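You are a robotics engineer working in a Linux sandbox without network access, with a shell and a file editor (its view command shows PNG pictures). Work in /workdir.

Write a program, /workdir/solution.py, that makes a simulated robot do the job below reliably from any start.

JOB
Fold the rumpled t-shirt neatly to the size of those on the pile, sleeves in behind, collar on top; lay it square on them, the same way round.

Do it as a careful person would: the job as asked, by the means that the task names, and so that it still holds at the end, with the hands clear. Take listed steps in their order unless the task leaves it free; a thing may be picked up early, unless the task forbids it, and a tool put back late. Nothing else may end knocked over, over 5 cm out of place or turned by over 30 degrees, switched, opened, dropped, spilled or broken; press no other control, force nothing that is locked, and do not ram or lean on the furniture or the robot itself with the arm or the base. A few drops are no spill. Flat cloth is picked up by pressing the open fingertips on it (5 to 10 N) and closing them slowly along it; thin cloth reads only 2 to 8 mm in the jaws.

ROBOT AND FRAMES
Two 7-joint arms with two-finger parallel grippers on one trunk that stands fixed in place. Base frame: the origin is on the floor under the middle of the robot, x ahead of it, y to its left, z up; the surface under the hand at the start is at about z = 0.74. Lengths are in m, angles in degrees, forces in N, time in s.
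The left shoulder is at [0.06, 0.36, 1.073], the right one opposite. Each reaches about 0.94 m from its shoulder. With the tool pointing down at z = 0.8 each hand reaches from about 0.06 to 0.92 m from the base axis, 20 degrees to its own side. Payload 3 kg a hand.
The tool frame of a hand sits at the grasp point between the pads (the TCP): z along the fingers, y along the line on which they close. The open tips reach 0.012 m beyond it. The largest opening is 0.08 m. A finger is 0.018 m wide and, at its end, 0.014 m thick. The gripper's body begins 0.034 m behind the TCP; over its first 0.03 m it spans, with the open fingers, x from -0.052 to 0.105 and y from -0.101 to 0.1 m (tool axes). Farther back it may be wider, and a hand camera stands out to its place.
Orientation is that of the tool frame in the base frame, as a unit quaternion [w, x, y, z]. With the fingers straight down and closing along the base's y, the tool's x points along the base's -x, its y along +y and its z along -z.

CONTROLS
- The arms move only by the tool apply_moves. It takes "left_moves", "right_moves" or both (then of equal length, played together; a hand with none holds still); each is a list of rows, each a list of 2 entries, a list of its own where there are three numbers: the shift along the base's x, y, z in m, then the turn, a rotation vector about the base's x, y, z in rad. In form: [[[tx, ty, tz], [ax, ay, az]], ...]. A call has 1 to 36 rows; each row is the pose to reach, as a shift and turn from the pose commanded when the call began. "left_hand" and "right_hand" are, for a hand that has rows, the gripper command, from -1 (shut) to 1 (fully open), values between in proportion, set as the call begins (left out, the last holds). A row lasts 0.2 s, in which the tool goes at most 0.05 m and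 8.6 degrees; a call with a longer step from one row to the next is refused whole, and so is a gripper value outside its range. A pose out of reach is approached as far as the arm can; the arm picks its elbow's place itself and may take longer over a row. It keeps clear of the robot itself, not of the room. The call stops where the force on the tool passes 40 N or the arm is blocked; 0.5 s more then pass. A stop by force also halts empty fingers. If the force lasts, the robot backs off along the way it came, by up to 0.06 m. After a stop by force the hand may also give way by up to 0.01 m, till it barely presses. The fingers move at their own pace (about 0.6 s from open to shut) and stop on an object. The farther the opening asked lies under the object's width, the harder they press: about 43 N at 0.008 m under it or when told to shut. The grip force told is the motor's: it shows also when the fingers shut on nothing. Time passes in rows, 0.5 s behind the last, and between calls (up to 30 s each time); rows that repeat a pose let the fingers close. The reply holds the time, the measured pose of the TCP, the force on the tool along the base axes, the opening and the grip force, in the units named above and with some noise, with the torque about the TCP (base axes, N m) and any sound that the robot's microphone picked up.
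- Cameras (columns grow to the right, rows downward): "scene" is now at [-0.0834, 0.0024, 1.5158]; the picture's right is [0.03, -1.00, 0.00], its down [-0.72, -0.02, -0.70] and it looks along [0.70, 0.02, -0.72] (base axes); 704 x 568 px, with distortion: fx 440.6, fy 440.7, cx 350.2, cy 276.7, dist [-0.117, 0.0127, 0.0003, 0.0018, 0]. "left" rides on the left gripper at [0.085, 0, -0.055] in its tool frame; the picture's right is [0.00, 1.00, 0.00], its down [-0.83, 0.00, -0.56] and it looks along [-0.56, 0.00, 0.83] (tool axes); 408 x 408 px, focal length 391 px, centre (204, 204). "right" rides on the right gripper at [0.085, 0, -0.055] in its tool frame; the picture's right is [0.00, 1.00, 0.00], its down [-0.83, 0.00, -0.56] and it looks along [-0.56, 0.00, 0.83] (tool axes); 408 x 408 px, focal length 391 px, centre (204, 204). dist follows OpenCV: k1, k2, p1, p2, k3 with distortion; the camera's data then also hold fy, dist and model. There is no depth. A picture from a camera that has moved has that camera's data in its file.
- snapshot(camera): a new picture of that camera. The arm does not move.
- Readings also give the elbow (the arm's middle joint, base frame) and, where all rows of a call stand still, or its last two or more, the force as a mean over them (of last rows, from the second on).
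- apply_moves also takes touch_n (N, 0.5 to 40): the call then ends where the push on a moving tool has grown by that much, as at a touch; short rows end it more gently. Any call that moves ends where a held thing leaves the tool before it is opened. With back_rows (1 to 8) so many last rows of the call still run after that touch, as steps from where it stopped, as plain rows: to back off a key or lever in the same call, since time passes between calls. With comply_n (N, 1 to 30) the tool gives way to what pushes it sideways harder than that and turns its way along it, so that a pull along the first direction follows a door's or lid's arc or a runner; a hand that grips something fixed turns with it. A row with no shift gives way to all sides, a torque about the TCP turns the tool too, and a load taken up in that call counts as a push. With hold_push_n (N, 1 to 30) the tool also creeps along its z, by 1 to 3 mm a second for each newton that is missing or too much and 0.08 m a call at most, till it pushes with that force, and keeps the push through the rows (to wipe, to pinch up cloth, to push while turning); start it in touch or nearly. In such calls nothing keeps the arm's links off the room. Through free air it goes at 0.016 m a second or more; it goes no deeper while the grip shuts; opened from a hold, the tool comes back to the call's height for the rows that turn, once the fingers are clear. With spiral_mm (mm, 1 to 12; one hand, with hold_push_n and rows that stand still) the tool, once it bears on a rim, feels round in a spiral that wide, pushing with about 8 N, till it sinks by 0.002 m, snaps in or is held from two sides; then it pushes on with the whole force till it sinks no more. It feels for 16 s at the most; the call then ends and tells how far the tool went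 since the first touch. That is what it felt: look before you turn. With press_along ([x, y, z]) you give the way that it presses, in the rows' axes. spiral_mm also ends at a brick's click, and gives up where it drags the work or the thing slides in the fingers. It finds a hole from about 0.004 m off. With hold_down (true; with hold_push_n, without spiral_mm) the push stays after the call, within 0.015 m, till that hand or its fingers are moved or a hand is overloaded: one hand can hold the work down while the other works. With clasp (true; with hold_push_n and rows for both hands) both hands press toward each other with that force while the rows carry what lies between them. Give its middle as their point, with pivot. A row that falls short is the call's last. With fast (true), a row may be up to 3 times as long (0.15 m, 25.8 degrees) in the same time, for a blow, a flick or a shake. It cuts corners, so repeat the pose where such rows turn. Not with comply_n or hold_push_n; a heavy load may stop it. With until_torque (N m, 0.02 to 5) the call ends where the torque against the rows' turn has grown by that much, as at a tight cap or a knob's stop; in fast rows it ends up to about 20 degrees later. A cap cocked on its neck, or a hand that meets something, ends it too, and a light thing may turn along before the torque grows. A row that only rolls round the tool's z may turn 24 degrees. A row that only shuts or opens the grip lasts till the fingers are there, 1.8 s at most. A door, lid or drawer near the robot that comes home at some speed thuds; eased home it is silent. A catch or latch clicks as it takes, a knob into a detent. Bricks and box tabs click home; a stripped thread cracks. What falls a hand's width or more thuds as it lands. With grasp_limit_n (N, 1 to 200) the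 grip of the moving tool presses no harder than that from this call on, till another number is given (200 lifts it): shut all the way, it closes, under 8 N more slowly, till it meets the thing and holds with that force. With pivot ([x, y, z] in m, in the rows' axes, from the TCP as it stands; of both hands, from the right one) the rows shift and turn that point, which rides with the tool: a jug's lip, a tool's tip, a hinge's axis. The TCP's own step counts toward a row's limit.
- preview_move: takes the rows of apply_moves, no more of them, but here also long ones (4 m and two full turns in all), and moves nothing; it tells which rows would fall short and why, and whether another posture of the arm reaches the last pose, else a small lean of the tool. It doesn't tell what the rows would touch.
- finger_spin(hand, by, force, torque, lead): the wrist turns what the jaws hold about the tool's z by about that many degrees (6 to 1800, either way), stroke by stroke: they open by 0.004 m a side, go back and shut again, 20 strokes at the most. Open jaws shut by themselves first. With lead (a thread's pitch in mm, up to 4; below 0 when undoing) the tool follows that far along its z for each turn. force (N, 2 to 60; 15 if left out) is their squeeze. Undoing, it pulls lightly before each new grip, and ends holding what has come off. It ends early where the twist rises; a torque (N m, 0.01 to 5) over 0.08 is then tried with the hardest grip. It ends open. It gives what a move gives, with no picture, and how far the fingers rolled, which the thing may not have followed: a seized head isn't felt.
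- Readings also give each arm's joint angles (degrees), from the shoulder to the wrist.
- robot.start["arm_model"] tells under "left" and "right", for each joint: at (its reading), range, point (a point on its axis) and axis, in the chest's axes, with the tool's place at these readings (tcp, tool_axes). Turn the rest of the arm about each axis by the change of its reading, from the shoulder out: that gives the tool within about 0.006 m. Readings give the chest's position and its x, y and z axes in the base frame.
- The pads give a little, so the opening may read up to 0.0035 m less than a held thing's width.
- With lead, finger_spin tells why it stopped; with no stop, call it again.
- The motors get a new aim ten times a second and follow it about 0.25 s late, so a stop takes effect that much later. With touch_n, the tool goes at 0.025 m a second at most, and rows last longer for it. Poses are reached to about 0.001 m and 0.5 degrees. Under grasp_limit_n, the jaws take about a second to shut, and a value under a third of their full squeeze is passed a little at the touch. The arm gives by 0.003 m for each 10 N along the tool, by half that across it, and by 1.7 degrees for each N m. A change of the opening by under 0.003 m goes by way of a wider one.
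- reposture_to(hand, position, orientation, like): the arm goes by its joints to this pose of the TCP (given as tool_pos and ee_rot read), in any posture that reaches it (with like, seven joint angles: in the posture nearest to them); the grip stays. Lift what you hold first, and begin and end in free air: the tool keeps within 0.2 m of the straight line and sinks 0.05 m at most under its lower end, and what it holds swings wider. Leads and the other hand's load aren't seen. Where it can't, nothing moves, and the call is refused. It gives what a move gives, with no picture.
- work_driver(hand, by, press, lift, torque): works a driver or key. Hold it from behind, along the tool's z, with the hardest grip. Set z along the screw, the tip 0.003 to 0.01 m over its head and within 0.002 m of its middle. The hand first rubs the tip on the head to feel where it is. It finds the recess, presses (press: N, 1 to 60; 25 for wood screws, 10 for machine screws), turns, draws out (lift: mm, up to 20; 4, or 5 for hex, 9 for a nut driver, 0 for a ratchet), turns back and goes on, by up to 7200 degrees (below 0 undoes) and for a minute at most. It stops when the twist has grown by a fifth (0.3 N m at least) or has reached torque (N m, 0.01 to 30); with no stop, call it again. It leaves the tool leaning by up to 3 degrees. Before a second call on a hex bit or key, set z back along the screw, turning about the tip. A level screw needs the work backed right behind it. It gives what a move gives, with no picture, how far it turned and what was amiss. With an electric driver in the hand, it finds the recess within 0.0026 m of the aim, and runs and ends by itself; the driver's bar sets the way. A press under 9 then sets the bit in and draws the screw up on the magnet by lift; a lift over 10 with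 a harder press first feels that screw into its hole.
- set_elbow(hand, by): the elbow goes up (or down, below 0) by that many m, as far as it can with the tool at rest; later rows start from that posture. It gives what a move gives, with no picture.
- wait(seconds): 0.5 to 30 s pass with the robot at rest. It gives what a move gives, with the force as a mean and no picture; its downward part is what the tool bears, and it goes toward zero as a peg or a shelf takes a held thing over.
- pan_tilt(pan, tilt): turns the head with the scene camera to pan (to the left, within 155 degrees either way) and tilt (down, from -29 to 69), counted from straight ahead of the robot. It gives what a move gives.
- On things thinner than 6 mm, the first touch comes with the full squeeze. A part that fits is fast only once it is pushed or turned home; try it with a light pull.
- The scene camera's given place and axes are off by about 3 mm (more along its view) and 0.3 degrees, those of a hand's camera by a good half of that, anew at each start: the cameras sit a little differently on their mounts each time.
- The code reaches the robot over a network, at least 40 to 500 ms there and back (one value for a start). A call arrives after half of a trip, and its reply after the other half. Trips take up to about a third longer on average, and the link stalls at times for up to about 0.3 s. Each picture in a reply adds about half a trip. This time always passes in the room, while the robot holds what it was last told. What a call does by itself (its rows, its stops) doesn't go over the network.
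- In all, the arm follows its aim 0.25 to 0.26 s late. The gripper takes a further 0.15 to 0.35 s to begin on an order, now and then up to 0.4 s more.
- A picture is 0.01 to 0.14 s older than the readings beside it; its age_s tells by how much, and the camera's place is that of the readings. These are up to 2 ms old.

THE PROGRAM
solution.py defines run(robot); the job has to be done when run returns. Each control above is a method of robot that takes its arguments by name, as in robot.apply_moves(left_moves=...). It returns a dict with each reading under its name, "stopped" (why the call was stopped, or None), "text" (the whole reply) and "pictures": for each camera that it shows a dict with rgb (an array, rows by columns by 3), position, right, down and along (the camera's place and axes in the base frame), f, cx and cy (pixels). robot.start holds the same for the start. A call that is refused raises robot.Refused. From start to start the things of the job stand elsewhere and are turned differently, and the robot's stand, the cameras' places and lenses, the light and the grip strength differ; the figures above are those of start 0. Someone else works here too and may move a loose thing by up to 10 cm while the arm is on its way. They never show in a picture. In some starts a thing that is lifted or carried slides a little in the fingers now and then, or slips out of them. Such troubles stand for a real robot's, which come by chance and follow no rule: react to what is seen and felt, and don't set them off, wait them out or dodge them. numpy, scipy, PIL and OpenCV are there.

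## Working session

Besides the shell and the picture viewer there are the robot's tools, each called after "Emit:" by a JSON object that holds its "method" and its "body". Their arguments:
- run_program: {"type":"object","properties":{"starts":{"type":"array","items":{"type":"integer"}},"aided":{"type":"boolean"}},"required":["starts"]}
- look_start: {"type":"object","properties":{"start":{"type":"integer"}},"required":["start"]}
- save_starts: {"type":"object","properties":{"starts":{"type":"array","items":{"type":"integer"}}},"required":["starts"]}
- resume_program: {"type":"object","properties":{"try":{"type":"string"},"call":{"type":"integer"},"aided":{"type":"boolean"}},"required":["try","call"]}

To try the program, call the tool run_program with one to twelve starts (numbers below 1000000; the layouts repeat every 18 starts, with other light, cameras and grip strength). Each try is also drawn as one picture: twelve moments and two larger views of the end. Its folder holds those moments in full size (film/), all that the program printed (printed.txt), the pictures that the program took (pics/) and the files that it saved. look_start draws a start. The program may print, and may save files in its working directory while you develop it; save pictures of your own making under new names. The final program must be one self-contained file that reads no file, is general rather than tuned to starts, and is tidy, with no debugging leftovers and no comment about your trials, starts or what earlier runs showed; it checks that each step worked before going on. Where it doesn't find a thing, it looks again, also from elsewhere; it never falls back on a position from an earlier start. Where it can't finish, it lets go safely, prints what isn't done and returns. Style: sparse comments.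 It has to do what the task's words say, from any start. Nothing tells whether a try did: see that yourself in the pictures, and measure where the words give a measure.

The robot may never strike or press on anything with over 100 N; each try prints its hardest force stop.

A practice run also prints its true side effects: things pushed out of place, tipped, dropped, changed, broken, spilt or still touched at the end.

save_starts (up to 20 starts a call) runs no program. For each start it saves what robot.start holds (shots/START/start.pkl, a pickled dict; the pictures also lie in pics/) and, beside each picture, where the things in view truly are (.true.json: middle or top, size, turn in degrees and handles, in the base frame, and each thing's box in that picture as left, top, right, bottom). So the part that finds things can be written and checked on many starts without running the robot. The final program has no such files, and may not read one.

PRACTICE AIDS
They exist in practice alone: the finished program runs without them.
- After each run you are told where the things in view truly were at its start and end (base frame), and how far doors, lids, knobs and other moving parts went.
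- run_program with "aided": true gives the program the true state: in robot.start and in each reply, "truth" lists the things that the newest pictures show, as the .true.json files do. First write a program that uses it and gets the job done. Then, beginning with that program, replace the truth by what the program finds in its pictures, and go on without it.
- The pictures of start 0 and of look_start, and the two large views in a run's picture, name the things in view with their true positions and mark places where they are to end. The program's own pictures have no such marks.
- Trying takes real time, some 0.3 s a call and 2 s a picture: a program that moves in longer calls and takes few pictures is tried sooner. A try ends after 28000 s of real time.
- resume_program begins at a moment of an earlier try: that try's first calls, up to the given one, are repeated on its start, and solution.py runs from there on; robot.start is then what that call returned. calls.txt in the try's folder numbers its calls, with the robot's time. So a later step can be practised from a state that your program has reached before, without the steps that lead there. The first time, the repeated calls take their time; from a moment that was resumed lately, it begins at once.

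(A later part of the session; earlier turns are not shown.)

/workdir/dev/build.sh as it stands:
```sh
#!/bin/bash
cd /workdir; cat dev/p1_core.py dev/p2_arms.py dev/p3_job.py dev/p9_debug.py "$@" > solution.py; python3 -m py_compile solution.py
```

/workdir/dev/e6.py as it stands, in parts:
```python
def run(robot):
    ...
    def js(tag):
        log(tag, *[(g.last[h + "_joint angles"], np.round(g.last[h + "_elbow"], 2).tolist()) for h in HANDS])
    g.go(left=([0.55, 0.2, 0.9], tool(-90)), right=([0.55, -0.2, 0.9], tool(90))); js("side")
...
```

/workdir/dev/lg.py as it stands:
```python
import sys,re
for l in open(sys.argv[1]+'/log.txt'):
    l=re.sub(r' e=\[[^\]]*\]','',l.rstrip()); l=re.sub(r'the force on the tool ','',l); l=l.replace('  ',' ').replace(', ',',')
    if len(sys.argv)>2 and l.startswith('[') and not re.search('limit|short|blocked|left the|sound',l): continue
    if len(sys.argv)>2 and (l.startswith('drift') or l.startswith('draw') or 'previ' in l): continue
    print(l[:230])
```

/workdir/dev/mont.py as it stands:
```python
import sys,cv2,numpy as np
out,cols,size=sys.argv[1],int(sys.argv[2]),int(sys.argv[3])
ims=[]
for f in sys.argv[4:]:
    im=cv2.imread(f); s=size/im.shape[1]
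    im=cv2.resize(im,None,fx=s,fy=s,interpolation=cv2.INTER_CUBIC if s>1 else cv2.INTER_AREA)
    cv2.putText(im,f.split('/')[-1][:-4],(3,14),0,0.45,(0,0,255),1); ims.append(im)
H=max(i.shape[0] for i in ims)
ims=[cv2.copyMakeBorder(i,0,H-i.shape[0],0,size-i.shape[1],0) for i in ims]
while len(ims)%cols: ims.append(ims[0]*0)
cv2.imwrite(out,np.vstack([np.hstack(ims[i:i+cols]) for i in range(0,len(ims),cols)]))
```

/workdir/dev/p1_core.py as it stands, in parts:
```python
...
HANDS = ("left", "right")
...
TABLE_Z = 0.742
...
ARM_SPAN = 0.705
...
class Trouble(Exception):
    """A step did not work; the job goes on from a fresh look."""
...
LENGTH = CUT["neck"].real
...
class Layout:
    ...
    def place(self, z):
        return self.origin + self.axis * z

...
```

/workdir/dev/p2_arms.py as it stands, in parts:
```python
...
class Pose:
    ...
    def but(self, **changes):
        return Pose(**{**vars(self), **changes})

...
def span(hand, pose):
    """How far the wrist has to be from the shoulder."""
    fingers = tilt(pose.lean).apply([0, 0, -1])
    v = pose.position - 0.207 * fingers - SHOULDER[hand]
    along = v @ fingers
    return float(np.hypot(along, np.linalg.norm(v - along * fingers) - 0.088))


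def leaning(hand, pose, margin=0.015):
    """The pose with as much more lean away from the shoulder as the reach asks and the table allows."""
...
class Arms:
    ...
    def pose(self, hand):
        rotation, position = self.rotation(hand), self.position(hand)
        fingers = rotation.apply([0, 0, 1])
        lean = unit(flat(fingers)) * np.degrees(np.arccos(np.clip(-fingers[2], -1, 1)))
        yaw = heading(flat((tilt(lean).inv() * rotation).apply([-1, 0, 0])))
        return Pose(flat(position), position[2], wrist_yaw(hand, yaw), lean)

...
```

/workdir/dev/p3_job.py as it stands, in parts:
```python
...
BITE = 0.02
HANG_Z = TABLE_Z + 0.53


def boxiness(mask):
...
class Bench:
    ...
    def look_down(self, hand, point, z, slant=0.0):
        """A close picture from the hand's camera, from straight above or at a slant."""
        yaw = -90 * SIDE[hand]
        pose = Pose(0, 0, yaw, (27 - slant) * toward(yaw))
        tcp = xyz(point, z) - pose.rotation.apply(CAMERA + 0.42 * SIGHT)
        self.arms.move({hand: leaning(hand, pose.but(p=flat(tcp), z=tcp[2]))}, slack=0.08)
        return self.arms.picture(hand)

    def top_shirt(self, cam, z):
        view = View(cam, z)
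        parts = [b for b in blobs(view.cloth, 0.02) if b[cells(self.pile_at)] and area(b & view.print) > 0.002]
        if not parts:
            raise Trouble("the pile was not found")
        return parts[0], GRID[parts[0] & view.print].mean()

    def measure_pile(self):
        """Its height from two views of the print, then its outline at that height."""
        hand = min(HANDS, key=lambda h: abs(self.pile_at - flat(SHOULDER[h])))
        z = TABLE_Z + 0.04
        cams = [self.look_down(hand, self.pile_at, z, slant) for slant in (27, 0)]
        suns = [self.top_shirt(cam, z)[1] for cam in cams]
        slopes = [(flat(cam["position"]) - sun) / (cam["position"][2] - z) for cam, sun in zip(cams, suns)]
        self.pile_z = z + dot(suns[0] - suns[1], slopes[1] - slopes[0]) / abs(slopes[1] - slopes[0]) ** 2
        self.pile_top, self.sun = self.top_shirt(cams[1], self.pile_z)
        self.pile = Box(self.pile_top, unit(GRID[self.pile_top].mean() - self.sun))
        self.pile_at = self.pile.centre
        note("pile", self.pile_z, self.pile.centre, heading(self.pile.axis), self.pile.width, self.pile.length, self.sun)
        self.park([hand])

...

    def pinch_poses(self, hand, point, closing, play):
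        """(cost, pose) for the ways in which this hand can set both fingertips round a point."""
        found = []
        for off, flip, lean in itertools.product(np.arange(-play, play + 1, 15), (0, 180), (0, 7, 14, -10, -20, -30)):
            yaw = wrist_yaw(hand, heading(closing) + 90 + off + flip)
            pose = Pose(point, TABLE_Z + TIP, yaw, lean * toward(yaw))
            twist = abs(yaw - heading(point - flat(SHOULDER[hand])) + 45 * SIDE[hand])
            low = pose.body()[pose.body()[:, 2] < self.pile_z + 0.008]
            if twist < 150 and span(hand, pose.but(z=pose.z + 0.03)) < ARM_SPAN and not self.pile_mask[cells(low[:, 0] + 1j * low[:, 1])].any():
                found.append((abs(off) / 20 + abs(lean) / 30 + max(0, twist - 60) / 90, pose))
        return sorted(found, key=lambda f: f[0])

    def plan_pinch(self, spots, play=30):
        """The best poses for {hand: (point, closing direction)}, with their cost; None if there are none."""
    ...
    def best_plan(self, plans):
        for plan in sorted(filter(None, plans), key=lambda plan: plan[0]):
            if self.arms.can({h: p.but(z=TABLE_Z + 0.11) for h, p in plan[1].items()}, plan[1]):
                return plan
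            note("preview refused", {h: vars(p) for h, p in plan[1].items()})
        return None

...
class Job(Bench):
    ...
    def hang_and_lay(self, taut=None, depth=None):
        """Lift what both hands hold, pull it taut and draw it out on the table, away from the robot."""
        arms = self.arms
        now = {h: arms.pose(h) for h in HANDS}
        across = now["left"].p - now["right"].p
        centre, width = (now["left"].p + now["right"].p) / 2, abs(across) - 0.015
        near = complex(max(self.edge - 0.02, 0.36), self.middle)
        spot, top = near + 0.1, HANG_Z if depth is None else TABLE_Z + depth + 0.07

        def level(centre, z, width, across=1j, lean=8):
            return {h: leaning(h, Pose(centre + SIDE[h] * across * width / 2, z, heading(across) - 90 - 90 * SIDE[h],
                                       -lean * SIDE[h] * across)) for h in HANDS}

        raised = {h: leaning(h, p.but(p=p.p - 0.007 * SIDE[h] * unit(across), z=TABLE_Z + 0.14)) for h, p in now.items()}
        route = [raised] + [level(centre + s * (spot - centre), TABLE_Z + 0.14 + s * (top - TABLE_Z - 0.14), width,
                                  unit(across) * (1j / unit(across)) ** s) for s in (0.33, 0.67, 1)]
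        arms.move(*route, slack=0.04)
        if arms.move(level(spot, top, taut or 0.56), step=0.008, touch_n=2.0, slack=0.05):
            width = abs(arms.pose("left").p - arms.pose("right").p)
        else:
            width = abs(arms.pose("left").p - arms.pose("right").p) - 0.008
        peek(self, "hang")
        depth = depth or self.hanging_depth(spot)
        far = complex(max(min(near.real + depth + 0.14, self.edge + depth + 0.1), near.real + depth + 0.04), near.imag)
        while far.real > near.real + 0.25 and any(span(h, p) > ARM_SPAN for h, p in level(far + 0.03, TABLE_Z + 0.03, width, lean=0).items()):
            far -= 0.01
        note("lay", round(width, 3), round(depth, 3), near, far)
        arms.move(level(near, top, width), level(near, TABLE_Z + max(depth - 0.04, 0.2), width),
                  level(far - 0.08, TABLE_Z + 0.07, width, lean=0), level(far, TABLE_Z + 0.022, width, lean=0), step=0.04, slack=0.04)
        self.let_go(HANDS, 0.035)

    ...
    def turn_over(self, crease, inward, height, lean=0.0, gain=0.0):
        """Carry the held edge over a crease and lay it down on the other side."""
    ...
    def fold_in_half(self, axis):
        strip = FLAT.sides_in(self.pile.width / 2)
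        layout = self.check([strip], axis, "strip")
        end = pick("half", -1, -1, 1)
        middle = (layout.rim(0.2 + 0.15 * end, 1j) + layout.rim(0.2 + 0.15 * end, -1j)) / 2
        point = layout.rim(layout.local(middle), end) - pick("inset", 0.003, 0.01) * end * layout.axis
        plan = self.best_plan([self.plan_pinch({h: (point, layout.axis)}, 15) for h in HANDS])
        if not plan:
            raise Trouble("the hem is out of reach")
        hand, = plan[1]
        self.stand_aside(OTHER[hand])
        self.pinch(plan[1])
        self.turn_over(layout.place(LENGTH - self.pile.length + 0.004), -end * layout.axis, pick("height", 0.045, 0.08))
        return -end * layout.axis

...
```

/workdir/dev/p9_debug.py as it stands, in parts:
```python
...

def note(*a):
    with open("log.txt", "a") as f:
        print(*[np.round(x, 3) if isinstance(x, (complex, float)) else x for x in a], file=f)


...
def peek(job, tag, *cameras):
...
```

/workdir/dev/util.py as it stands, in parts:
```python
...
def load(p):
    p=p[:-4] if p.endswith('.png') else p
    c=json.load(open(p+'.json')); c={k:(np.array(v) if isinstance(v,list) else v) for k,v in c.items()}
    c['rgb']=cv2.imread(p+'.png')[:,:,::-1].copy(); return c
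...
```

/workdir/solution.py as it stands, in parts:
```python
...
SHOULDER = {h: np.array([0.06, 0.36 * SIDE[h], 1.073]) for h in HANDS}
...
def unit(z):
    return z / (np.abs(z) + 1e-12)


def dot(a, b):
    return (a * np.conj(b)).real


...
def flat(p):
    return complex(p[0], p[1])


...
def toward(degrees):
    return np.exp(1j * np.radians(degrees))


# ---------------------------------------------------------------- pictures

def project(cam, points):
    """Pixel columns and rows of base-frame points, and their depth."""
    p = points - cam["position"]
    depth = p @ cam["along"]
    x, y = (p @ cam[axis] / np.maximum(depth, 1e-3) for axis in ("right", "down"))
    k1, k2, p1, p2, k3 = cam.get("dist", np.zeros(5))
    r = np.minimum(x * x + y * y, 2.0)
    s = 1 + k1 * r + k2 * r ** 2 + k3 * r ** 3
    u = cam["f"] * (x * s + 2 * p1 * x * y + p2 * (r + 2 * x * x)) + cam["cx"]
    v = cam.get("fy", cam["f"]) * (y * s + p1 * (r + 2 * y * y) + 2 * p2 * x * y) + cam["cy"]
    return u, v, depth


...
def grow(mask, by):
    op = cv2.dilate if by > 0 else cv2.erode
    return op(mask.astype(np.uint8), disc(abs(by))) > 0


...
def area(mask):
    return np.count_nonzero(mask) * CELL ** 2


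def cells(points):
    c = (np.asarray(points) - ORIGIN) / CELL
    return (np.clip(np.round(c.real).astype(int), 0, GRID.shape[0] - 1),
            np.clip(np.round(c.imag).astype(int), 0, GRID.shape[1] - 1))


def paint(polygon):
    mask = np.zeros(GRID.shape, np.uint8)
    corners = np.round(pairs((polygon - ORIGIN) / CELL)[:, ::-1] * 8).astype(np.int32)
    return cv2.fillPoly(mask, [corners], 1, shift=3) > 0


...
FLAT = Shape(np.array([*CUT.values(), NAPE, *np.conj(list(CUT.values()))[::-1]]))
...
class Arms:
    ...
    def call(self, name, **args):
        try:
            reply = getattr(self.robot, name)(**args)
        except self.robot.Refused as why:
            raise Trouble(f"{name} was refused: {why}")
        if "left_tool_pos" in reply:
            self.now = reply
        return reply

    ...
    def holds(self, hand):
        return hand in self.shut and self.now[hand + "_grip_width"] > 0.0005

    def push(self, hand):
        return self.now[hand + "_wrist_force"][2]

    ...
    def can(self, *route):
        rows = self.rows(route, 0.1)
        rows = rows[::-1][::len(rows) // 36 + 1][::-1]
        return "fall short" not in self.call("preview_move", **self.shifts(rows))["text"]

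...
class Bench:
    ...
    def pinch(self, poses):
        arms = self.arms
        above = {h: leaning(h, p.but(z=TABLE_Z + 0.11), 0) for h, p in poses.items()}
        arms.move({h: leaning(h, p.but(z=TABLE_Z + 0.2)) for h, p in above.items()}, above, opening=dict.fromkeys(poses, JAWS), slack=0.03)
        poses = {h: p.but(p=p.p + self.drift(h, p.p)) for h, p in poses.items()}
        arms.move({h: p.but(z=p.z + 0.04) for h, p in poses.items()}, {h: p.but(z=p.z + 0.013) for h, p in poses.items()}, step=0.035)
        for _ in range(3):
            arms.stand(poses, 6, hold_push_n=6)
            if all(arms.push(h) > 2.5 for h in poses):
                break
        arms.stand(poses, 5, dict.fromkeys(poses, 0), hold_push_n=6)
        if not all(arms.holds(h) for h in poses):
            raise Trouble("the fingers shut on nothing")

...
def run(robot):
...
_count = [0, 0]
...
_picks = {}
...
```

```bash
cd /workdir; cat > dev/mock.py <<'E'
import sys,os,pickle,json,glob,importlib.util,traceback,shutil
import numpy as np,cv2
from scipy.spatial.transform import Rotation as R
sys.path.insert(0,'/workdir/dev'); import util
spec=importlib.util.spec_from_file_location('S','/workdir/solution.py'); S=importlib.util.module_from_spec(spec); spec.loader.exec_module(S)
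G=S.GRID
def pile_of(k):
    t=json.load(open(f'/workdir/shots/{k}/pics/000_scene.true.json')); t=t if isinstance(t,list) else t.get('things',t)
    f=[x for x in t if 'folded' in json.dumps(x)]; f=max(f,key=lambda x:x['middle'][2]); return complex(*f['middle'][:2])
def sun(c): return (abs(G-c)<0.032)|((abs(G-c)<0.055)&(np.cos(12*np.angle(G-c))>0.4)&(abs(G-c)>0.035))
def warp(m,f):  # f: new point -> old point
    z=f(G); c=(z-S.ORIGIN)/S.CELL
    return cv2.remap(m.astype(np.uint8),c.imag.astype(np.float32),c.real.astype(np.float32),cv2.INTER_NEAREST)>0
class Mock:
    class Refused(Exception): pass
    def __init__(s,k,mode):
        st=pickle.load(open(f'/workdir/shots/{k}/start.pkl','rb')); s.scene=st['pictures']['scene']
        s.pos={h:np.array(st[h+'_tool_pos'],float) for h in S.HANDS}; s.rot={h:R.from_quat(np.roll(st[h+'_ee_rot'],-1)) for h in S.HANDS}
        s.w={h:0.08 for h in S.HANDS}; s.held={}; s.t=0; s.pile=pile_of(k); s.edge=s.pile.real-0.215; s.top=0
        mid=max(0,s.pile.imag+0.375); axis=1; org=complex(s.edge+0.06,mid)
        s.cloth=S.paint(org+axis*S.FLAT.points); s.up=sun(org+axis*S.CHEST); s.down=s.up&False
        if mode%2: s.up,s.down=s.down,s.up
        s.fold(org+0.27,-S.toward(15)); s.up&=False; s.full=(org,axis,mode%2); s.first=True
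        s.pilem=S.paint(s.pile+np.array([-.1145-.0945j,.1145-.0945j,.1145+.0945j,-.1145+.0945j])); s.pilesun=sun(s.pile-0.04)
        s.onpile=False; s.start=s.reply({n:s.pic(n) for n in ('scene','left','right')})
    def fold(s,p,inward):
        keep=S.dot(G-p,inward)>0; f=lambda z:z-2*S.dot(z-p,inward)*inward
        flap=warp(s.cloth&~keep,f); up=warp(s.down&~keep,f)
        s.up=(s.up&keep&~flap)|up; s.down&=keep; s.cloth=(s.cloth&keep)|flap
    def pic(s,n):
        if n=='scene': c=dict(s.scene)
        else:
            r=s.rot[n]; c=dict(position=s.pos[n]+r.apply([.085,0,-.055]),right=r.apply([0,1,0]),down=r.apply([-.829,0,-.559]),along=r.apply([-.559,0,.829]),f=391.,cx=204.,cy=204.,rgb=np.zeros((408,408,3)))
        H,W=c['rgb'].shape[:2]; uv=np.stack(np.meshgrid(np.arange(W),np.arange(H)),-1).reshape(-1,2)
        d=util.ray(c,uv); im=np.full((H*W,3),150,np.uint8)
        def at(z):
            p=c['position']+d*((z-c['position'][2])/np.minimum(d[:,2],-1e-3))[:,None]; return p[:,0]+1j*p[:,1]
        p=at(0.744); im[p.real<s.edge]=(170,130,80); im[p.real<s.edge-0.015]=90
        def lay(p,m,u): i=S.cells(p); im[m[i]]=(40,120,118); im[u[i]]=(220,180,50)
        if not s.onpile: lay(p,s.cloth,s.up)
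        lay(at(0.762),s.pilem,s.pilesun&False); lay(at(0.782),s.pilem,s.pilesun)
        if s.onpile: lay(at(0.797),s.cloth,s.up)
        c['rgb']=im.reshape(H,W,3); return c
    def reply(s,pics=None,text='',push=0):
        r=dict(clock=round(s.t,1),stopped=None,text=text,pictures=pics or {})
        for h in S.HANDS:
            r.update({h+'_tool_pos':s.pos[h].tolist(),h+'_ee_rot':np.roll(s.rot[h].as_quat(),1).tolist(),h+'_grip_width':s.w[h],h+'_wrist_force':[0,0,push],
              h+'_elbow':(S.SHOULDER[h]+[0.1,0,0.3]).tolist(),h+'_joint angles':[0]*7})
        return r
    def snapshot(s,camera): return s.reply({camera:s.pic(camera)})
    def pan_tilt(s,**k): return s.reply()
    def reach(s,h,p,r):
        f=r.apply([0,0,1]); v=p-0.207*f-S.SHOULDER[h]; a=v@f
        return np.hypot(a,np.linalg.norm(v-a*f)-0.088)<0.719
    def preview_move(s,**k):
        ok=all(s.reach(h,s.pos[h]+t,R.from_rotvec(a)*s.rot[h]) for h in S.HANDS for t,a in k.get(h+'_moves',[]))
        return dict(text='' if ok else 'fall short',pictures={},stopped=None)
    def apply_moves(s,**k):
        rel=[h for h in S.HANDS if k.get(h+'_hand',-1)>-1 and h in s.held]
        if rel: s.release(rel)
        for h in S.HANDS:
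            if h+'_hand' in k:
                s.w[h]=(k[h+'_hand']+1)*0.04; p=S.flat(s.pos[h])
                if s.w[h]==0 and S.grow(s.cloth,0.01)[S.cells(p)]: s.w[h]=0.003; s.held[h]=p; s.top=0; s.yaw0=s.rot[h]
            rows=k.get(h+'_moves')
            if not rows: continue
            assert len(rows)<=36; p0,r0=s.pos[h].copy(),s.rot[h]; last=(np.zeros(3),R.identity())
            for t,a in rows:
                assert np.linalg.norm(t-last[0])<=0.0501 and (R.from_rotvec(a)*last[1].inv()).magnitude()<=0.151,'long step'
                last=(np.array(t),R.from_rotvec(a))
                if s.reach(h,p0+t,last[1]*r0): s.pos[h],s.rot[h]=p0+t,last[1]*r0
                if h in s.held: s.top=max(s.top,s.pos[h][2])
            if 'hold_push_n' in k: s.pos[h][2]=0.756
            n=len(rows)
        s.t+=0.2*n+0.6
        return s.reply(push=6 if 'hold_push_n' in k else 0)
    def release(s,rel):
        now={h:S.flat(s.pos[h]) for h in rel}; old=s.held; s.held={}
        if s.top>1.0 and len(rel)==2:
            if s.first:
                org,axis,d=s.full; s.cloth=S.paint(org+axis*S.FLAT.points); s.up=sun(org+axis*S.CHEST); s.down=s.up&False
                if d: s.up,s.down=s.down,s.up
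                s.first=False
            a,b=old['left'],old['right']; c,d=(now['left']+now['right'])/2,S.unit(now['left']-now['right']); m,u=(a+b)/2,S.unit(a-b)
            flip=S.dot(G[s.cloth].mean()-m,-1j*u)>0
            f=lambda z:m+u*(np.conj((z-c)/d) if flip else (z-c)/d)
            s.cloth,s.up,s.down=(warp(x,f) for x in ((s.cloth,s.down,s.up) if flip else (s.cloth,s.up,s.down)))
            s.fold(c+0.003*(-1j*d),1j*d)
        elif s.top>1.0:
            h,=rel; m=old[h]; u=S.unit(G[s.cloth].mean()-m); c=now[h]-0.012
            if S.area(s.up)>0.002: f=lambda z:m+u*(z-c)
            else: f=lambda z:m+u*np.conj(z-c); s.up,s.down=s.down,s.up
            s.cloth,s.up=warp(s.cloth,f),warp(s.up,f); s.onpile=abs(c-s.pile)<0.2
        else:
            a,b=np.mean(list(old.values())),np.mean(list(now.values())); i=S.unit(b-a); s.fold((a+b)/2+0.008*i,i)
for k in map(int,sys.argv[2:]):
    d=f'/tmp/mock/{k}'; shutil.rmtree(d,ignore_errors=True); os.makedirs(d); os.chdir(d); S._count[:]=[0,0]; S._picks.clear()
    try: S.run(Mock(k,int(sys.argv[1])))
    except Exception: traceback.print_exc()
    print(k,' | '.join(l.strip()[:70] for l in open('log.txt') if l.split()[0] in('STEP','TROUBLE','FINAL','preview','pile')))
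E
python3 -c "
import json;t=json.load(open('shots/0/pics/000_scene.true.json'));print(type(t), t[:2] if isinstance(t,list) else t)" | cut -c1-600; time python3 dev/mock.py 0 0; python3 dev/lg.py /tmp/mock/0 1
```

```text
<class 'dict'> {'time_s': 0.0, 'things': [{'name': 'teal t-shirt', 'centre': [0.662, -0.037, 0.762], 'corners': [[0.551, -0.023, 0.755], [0.639, -0.129, 0.757], [0.773, -0.036, 0.75], [0.641, 0.09, 0.745]], 'top_z': 0.805, 'box': [322, 244, 414, 312]}, {'name': 'folded teal t-shirt', 'centre': [0.615, -0.329, 0.771], 'size': [0.189, 0.229, 0.021], 'yaw': -89.0, 'tilt': 0, 'foot_top_z': [0.761, 0.782], 'box': [457, 255, 548, 327]}, {'name': 'folded teal t-shirt', 'centre': [0.625, -0.325, 0.75], 'size': [0.189, 0.229, 0.021], 'yaw': -91.0, 'tilt': 0, 'foot_top_z': [0.738, 0.762], 'box': [453, 2Traceback (most recent call last):
  File "/workdir/dev/mock.py", line 98, in <module>
    try: S.run(Mock(k,int(sys.argv[1])))
               ~~~~^^^^^^^^^^^^^^^^^^^^
  File "/workdir/dev/mock.py", line 19, in __init__
    s.w={h:0.08 for h in S.HANDS}; s.held={}; s.t=0; s.pile=pile_of(k); s.edge=s.pile.real-0.215; s.top=0
                                                            ~~~~~~~^^^
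  File "/workdir/dev/mock.py", line 9, in pile_of
    f=[x for x in t if 'folded' in json.dumps(x)]; f=max(f,key=lambda x:x['middle'][2]); return complex(*f['middle'][:2])
                                                     ~~~^^^^^^^^^^^^^^^^^^^^^^^^^^^^^^^
  File "/workdir/dev/mock.py", line 9, in <lambda>
    f=[x for x in t if 'folded' in json.dumps(x)]; f=max(f,key=lambda x:x['middle'][2]); return complex(*f['middle'][:2])
                                                                        ~^^^^^^^^^^
KeyError: 'middle'
Traceback (most recent call last):
  File "/workdir/dev/mock.py", line 100, in <module>
    print(k,' | '.join(l.strip()[:70] for l in open('log.txt') if l.split()[0] in('STEP','TROUBLE','FINAL','preview','pile')))
                                               ~~~~^^^^^^^^^^^
FileNotFoundError: [Errno 2] No such file or directory: 'log.txt'

real	0m1.386s
user	0m1.034s
sys	0m0.184s
Traceback (most recent call last):
  File "/workdir/dev/lg.py", line 2, in <module>
    for l in open(sys.argv[1]+'/log.txt'):
             ~~~~^^^^^^^^^^^^^^^^^^^^^^^^
FileNotFoundError: [Errno 2] No such file or directory: '/tmp/mock/0/log.txt'
```

```bash
cd /workdir; sed -i "s/x\['middle'\]/x['centre']/; s/f\['middle'\]/f['centre']/" dev/mock.py; time python3 dev/mock.py 0 0; python3 dev/lg.py /tmp/mock/0 1
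```

```text
0 pile 0.783 (0.607-0.166j) 89.894 0.246 0.556 (0.575-0.329j) | STEP edge 1.0 (0.288, 0.43) | STEP edge 1.314 (np.float64(0.30252404651790477), 0.45) | STEP crease 0.025 (np.float64(0.3660000000000001), -1) | TROUBLE the folded shirt is out of reach | STEP ends | TROUBLE the trailing tip is out of reach | STEP ends | TROUBLE the trailing tip is out of reach | STEP ends | TROUBLE the trailing tip is out of reach
room (0.642-0.342j) 0.398 -0.238 0.042
pile 0.783 (0.607-0.166j) 89.894 0.246 0.556 (0.575-0.329j)
layout 0.707 0.617 0.675 0.001 0.0
STEP edge 1.0 (0.288,0.43)
lay 0.288 0.43 (0.378+0.042j) (0.828+0.042j)
layout 1.562 0.987 1.0 0.0 0.0
STEP edge 1.314 (np.float64(0.30252404651790477),0.45)
lay 0.303 0.45 (0.378+0.042j) (0.838+0.042j)
layout 1.529 0.987 1.0 0.0 0.006
STEP crease 0.025 (np.float64(0.3660000000000001),-1)
lay 0.366 0.364 (0.378+0.042j) (0.842+0.042j)
check oneside 1.363 0.971 1.0 0.0 0.0 -90.081 [np.float64(0.287),np.float64(0.287),np.float64(0.289),np.float64(0.355),np.float64(0.289)]
pick lean2 0
check strip 1.271 0.986 1.0 0.0 0.0 -90.187 [np.float64(0.247),np.float64(0.249),np.float64(0.249),np.float64(0.249),np.float64(0.247)]
pick half -1
pick inset 0.01
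pick height 0.08
package 0.249 0.405 -89.356 0.087 0.006
pick cinset 0.012
TROUBLE the folded shirt is out of reach
layout 0.513 0.594 0.686 0.0 0.006
STEP ends
TROUBLE the trailing tip is out of reach
layout 0.611 0.704 0.82 0.0 0.006
STEP ends
TROUBLE the trailing tip is out of reach
layout 0.617 0.704 0.821 0.0 0.006
STEP ends
TROUBLE the trailing tip is out of reach
real	0m27.522s
user	0m26.458s
sys	0m1.520s
```

```bash
cd /workdir; sed -i "s/org=complex(s.edge+0.06,mid)/org=complex(s.edge+0.06,mid+0.02)/" dev/mock.py; (python3 dev/mock.py 0 0 1 5 6 9 > /tmp/m0.txt 2>&1 &  python3 dev/mock.py 1 11 12 14 17 3 > /tmp/m1.txt 2>&1; wait); cat /tmp/m0.txt /tmp/m1.txt | sed 's/np.float64//g' | cut -c1-520; python3 dev/lg.py /tmp/mock/0 1 | sed 's/np.float64//g' | tail -12; python3 dev/mont.py pics/a.png 8 240 /tmp/mock/0/d*.png
```

```text
0 pile 0.783 (0.615-0.339j) 0.001 0.21 0.23 (0.575-0.329j) | STEP edge 1.0 (0.288, 0.43) | STEP edge 1.322 ((0.2974381571805422), 0.45) | STEP crease 0.029 ((0.374), -1) | TROUBLE the hem is out of reach | STEP ends | STEP ends | STEP ends
1 pile 0.782 (0.515-0.34j) 0.024 0.208 0.23 (0.475-0.33j) | STEP edge 1.0 (0.288, 0.43) | STEP edge 1.328 ((0.30134886053741883), 0.45) | STEP crease 0.029 ((0.37399999999999994), -1) | FINAL (-0.009-0.006j) 0.237 0.236 0.074 0.004
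5 pile 0.782 (0.665-0.288j) 0.021 0.208 0.23 (0.625-0.279j) | STEP edge 1.0 (0.288, 0.43) | STEP edge 2.795 ((0.29882769901490513), 0.45) | STEP crease 0.363 ((0.37199999999999994), 1) | TROUBLE the hem is out of reach | STEP ends | STEP ends | TROUBLE the trailing tip is out of reach | STEP ends | TROUBLE the trailing tip is out of reach
6 pile 0.782 (0.465-0.34j) -0.024 0.208 0.23 (0.425-0.33j) | STEP edge 1.0 (0.288, 0.43) | STEP edge 1.327 ((0.3010898303512907), 0.45) | STEP crease 0.03 ((0.37300000000000005), -1) | FINAL (0.003-0.005j) 0.236 0.228 0.289 0.004
9 pile 0.782 (0.665-0.389j) 0.048 0.21 0.23 (0.625-0.379j) | STEP edge 1.0 (0.288, 0.43) | STEP edge 1.592 ((0.29743484814546534), 0.45) | STEP crease 0.028 ((0.371), -1) | TROUBLE the hem is out of reach | STEP ends | STEP ends | STEP ends
11 pile 0.781 (0.615-0.488j) 0.04 0.208 0.23 (0.575-0.479j) | STEP edge 1.0 (0.288, 0.43) | STEP crease 1.787 ((0.36999999999999994), -1) | TROUBLE a move ended 0.024 m short (out of reach) | STEP ends | STEP ends | STEP ends | STEP ends
12 pile 0.783 (0.565-0.34j) -0.035 0.208 0.23 (0.525-0.33j) | STEP edge 1.0 (0.288, 0.43) | STEP crease 1.253 ((0.36999999999999994), -1) | FINAL (-0.008-0.007j) 0.218 0.236 -0.093 0.001
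14 pile 0.782 (0.515-0.289j) 0.017 0.21 0.23 (0.475-0.278j) | STEP edge 1.0 (0.288, 0.43) | STEP crease 1.203 ((0.37000000000000005), -1) | FINAL (0.002-0.01j) 0.24 0.228 0.28 0.004
17 pile 0.782 (0.565-0.038j) 0.04 0.208 0.23 (0.525-0.029j) | STEP edge 1.078 (0.288, 0.43) | STEP edge 2.217 (0.288, 0.43) | STEP edge 1.467 (0.288, 0.43) | STEP edge 1.467 (0.288, 0.43) | STEP edge 1.467 (0.288, 0.43) | STEP edge 1.467 (0.288, 0.43)
3 pile 0.783 (0.565-0.24j) -0.093 0.208 0.23 (0.525-0.23j) | STEP edge 1.0 (0.288, 0.43) | STEP crease 1.162 ((0.37199999999999994), -1) | FINAL (-0.007-0.005j) 0.238 0.236 0.22 0.005
pick half 1
pick inset 0.01
TROUBLE the hem is out of reach
layout 0.49 0.605 0.709 0.001 0.0
STEP ends
lay 0.56 0.36 (0.378+0.042j) (0.858+0.042j)
layout 0.464 0.398 0.449 0.001 0.0
STEP ends
lay 0.56 0.33 (0.378+0.042j) (0.828+0.042j)
layout 0.434 0.359 0.407 0.001 0.0
STEP ends
lay 0.56 0.344 (0.378+0.042j) (0.842+0.042j)
```

```bash
cd /workdir; python3 - <<'E'
p='dev/p3_job.py'; s=open(p).read()
s=s.replace('''            low = pose.body()[pose.body()[:, 2] < self.pile_z + 0.008]
            if twist < 150 and span(hand, pose.but(z=pose.z + 0.03)) < ARM_SPAN and not self.pile_mask[cells(low[:, 0] + 1j * low[:, 1])].any():
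''','''            if twist < 150 and span(hand, pose.but(z=pose.z + 0.03)) < ARM_SPAN and self.clears_pile(pose):
''')
s=s.replace('''    def pinch_poses(''','''    def clears_pile(self, pose):
        body = pose.body()
        z = (body[:, 0] + 1j * body[:, 1] - self.pile.centre) / self.pile.axis
        over = (np.abs(z.real) < self.pile.length / 2 + 0.015) & (np.abs(z.imag) < self.pile.width / 2 + 0.015)
        return not np.any(over & (body[:, 2] < self.pile_z + 0.001))

    def pinch_poses(''')
s=s.replace('''        near = complex(max(self.edge - 0.02, 0.36), self.middle)
        spot, top = near + 0.1, HANG_Z''','''        near = complex(NEAREST_X, self.middle)
        spot, top = complex(max(self.edge + 0.08, NEAREST_X + 0.05), self.middle), HANG_Z''')
s=s.replace('''        far = complex(max(min(near.real + depth + 0.14, self.edge + depth + 0.1), near.real + depth + 0.04), near.imag)
''','''        far = complex(depth + max(NEAREST_X + 0.04, self.edge + 0.02), near.imag)
''')
s=s.replace('''level(near, TABLE_Z + max(depth - 0.04, 0.2), width),''','''level(near, TABLE_Z + max(depth + 0.01 - np.clip(self.edge - NEAREST_X, 0, 0.05), 0.2), width),''')
s=s.replace('''HANG_Z = TABLE_Z + 0.53
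''','''HANG_Z = TABLE_Z + 0.53
NEAREST_X = 0.36
''')
s=s.replace('''        plan = self.best_plan([self.plan_pinch({h: (point, layout.axis)}, 15) for h in HANDS])
        if not plan:
            raise Trouble("the hem is out of reach")
''','''        crease = layout.place(LENGTH - self.pile.length + 0.004)
        plans = []
        for hand in HANDS:
            plan = self.plan_pinch({hand: (point, layout.axis)}, 15)
            if plan:
                landing = plan[1][hand].but(p=2 * crease - point, z=TABLE_Z + 0.026, lean=0)
                plans.append((plan[0] + 100 * max(span(hand, leaning(hand, landing)) - ARM_SPAN + 0.015, 0), plan[1]))
        plan = self.best_plan(plans)
        if not plan:
            raise Trouble("the hem is out of reach")
''').replace('''self.turn_over(layout.place(LENGTH - self.pile.length + 0.004), -end''','''self.turn_over(crease, -end''')
s=s.replace('''        self.pile_top, self.sun = self.top_shirt(cams[1], self.pile_z)
''','''        self.pile_top, self.sun = self.top_shirt(cams[1], self.pile_z)
        peek(self, "pile", hand)
''')
open(p,'w').write(s)
p='dev/p9_debug.py'; s=open(p).read()
s=s.replace('''print(*[np.round(x, 3) if isinstance(x, (complex, float)) else x for x in a], file=f)''','''print(*[_short(x) for x in a], file=f)''').replace('''def note(''','''def _short(x):
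    if isinstance(x, (list, tuple)):
        return "[" + ",".join(str(_short(y)) for y in x) + "]"
    return np.round(x, 3) if isinstance(x, (complex, float)) else x


def note(''')
open(p,'w').write(s)
E
dev/build.sh; python3 dev/mock.py 1 0;  python3 dev/mont.py pics/a.png 8 240 /tmp/mock/0/d*.png
```

```text
0 pile 0.783 (0.615-0.339j) 0.001 0.21 0.23 (0.575-0.329j) | STEP edge 1.0 [0.288,0.43] | STEP crease 1.251 [0.374,-1] | FINAL (-0.006-0.007j) 0.223 0.237 0.441 0.001
```

View /workdir/pics/a.png

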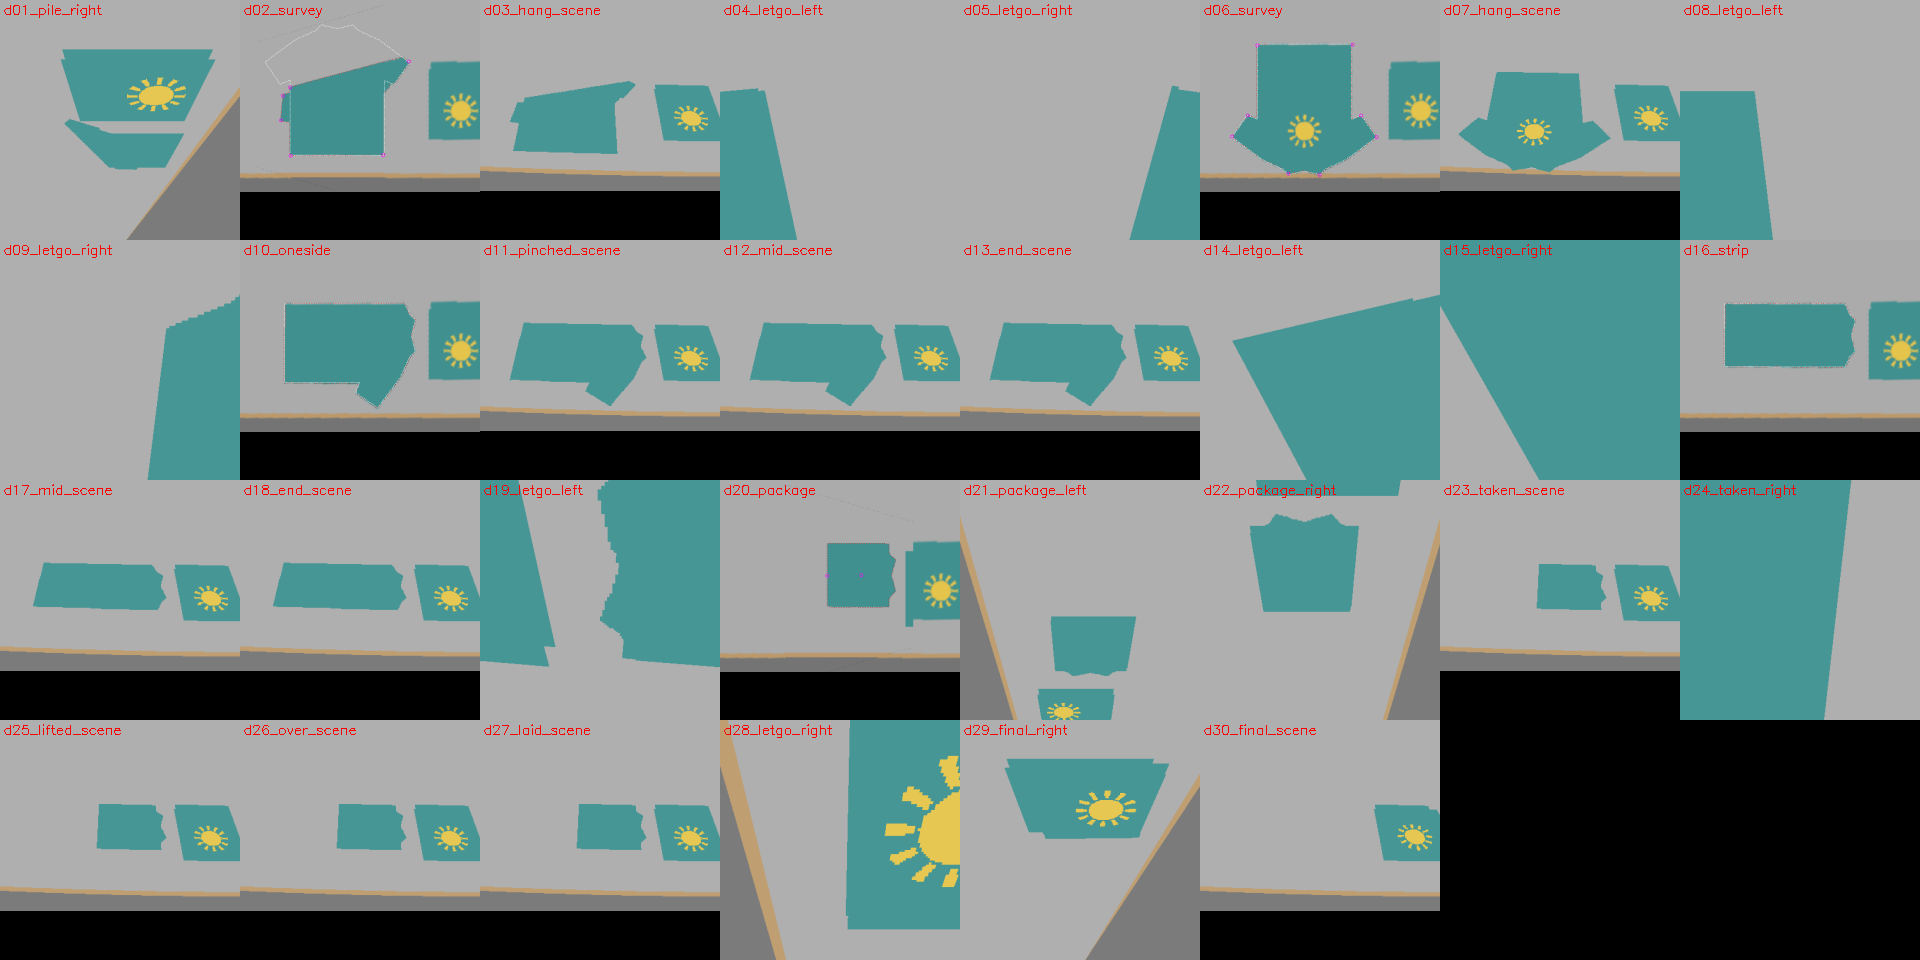

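```bash
cd /workdir; sed -i 's/(27 - slant) \* toward(yaw)/(slant - 27) * toward(yaw)/' dev/p3_job.py; dev/build.sh; (python3 dev/mock.py 0 0 5 9 10 > /tmp/m0.txt 2>&1 &  python3 dev/mock.py 1 11 5 9 2 > /tmp/m1.txt 2>&1; wait); cat /tmp/m0.txt /tmp/m1.txt | cut -c1-420; cat > /tmp/l.py <<'E'
import json
for k in range(18):
    t=json.load(open(f'/workdir/shots/{k}/pics/000_scene.true.json'))['things']; f=max([x for x in t if 'folded' in x['name']],key=lambda x:x['centre'][2]); print(k,f['centre'][:2],end='; ')
E
python3 /tmp/l.py
```

```text
0 pile 0.783 (0.615-0.329j) -0.095 0.19 0.23 (0.575-0.329j) | STEP edge 1.0 [0.288,0.43] | STEP edge 1.322 [0.297,0.45] | STEP crease 0.029 [0.381,-1] | FINAL (0.003+0.004j) 0.191 0.23 0.778 0.0
5 pile 0.783 (0.665-0.279j) -0.095 0.19 0.23 (0.625-0.279j) | STEP edge 1.0 [0.288,0.43] | STEP edge 2.462 [0.299,0.45] | STEP crease 0.029 [0.376,1] | TROUBLE a move ended 0.055 m short (out of reach) | STEP ends | STEP ends | TROUBLE the trailing tip is out of reach
9 pile 0.782 (0.665-0.379j) -0.095 0.19 0.23 (0.625-0.379j) | STEP edge 1.0 [0.288,0.43] | STEP edge 1.592 [0.297,0.45] | STEP crease 0.028 [0.377,-1] | FINAL (-0.007+0.004j) 0.192 0.238 0.297 0.0
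10 pile 0.782 (0.465-0.33j) 0.015 0.188 0.23 (0.425-0.33j) | STEP edge 1.0 [0.288,0.43] | STEP edge 1.329 [0.296,0.45] | STEP crease 0.029 [0.377,-1] | TROUBLE the pile was not found | TROUBLE the shirt was not found | TROUBLE the shirt was not found | TROUBLE the shirt was not found
Traceback (most recent call last):
  File "/workdir/dev/mock.py", line 98, in <module>
    try: S.run(Mock(k,int(sys.argv[1])))
         ~~~~~^^^^^^^^^^^^^^^^^^^^^^^^^^
  File "/workdir/solution.py", line 938, in run
    if job.spread_or_start():
       ~~~~~~~~~~~~~~~~~~~^^
  File "/workdir/solution.py", line 785, in spread_or_start
    note("layout", layout.score, layout.match, layout.covers(BODY_PANEL), layout.excess(), area(self.print))
    ~~~~^^^^^^^^^^^^^^^^^^^^^^^^^^^^^^^^^^^^^^^^^^^^^^^^^^^^^^^^^^^^^^^^^^^^^^^^^^^^^^^^^^^^^^^^^^^^^^^^^^^^
  File "/workdir/solution.py", line 961, in note
    with open("log.txt", "a") as f:
         ~~~~^^^^^^^^^^^^^^^^
FileNotFoundError: [Errno 2] No such file or directory: 'log.txt'
11 pile 0.783 (0.615-0.48j) 0.015 0.188 0.23 (0.575-0.48j) | STEP edge 1.0 [0.288,0.43] | STEP crease 1.798 [0.376,-1] | FINAL (-0.01+0.006j) 0.19 0.238 0.087 0.0
Traceback (most recent call last):
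  File "/workdir/dev/mock.py", line 100, in <module>
    print(k,' | '.join(l.strip()[:70] for l in open('log.txt') if l.split()[0] in('STEP','TROUBLE','FINAL','preview','pile')))
                                               ~~~~^^^^^^^^^^^
FileNotFoundError: [Errno 2] No such file or directory: 'log.txt'
0 [0.615, -0.329]; 1 [0.515, -0.33]; 2 [0.615, -0.279]; 3 [0.565, -0.229]; 4 [0.565, -0.28]; 5 [0.665, -0.279]; 6 [0.465, -0.33]; 7 [0.615, -0.279]; 8 [0.515, -0.43]; 9 [0.665, -0.379]; 10 [0.465, -0.33]; 11 [0.615, -0.48]; 12 [0.565, -0.329]; 13 [0.515, -0.379]; 14 [0.515, -0.279]; 15 [0.615, -0.279]; 16 [0.565, -0.229]; 17 [0.565, -0.03]; 
```

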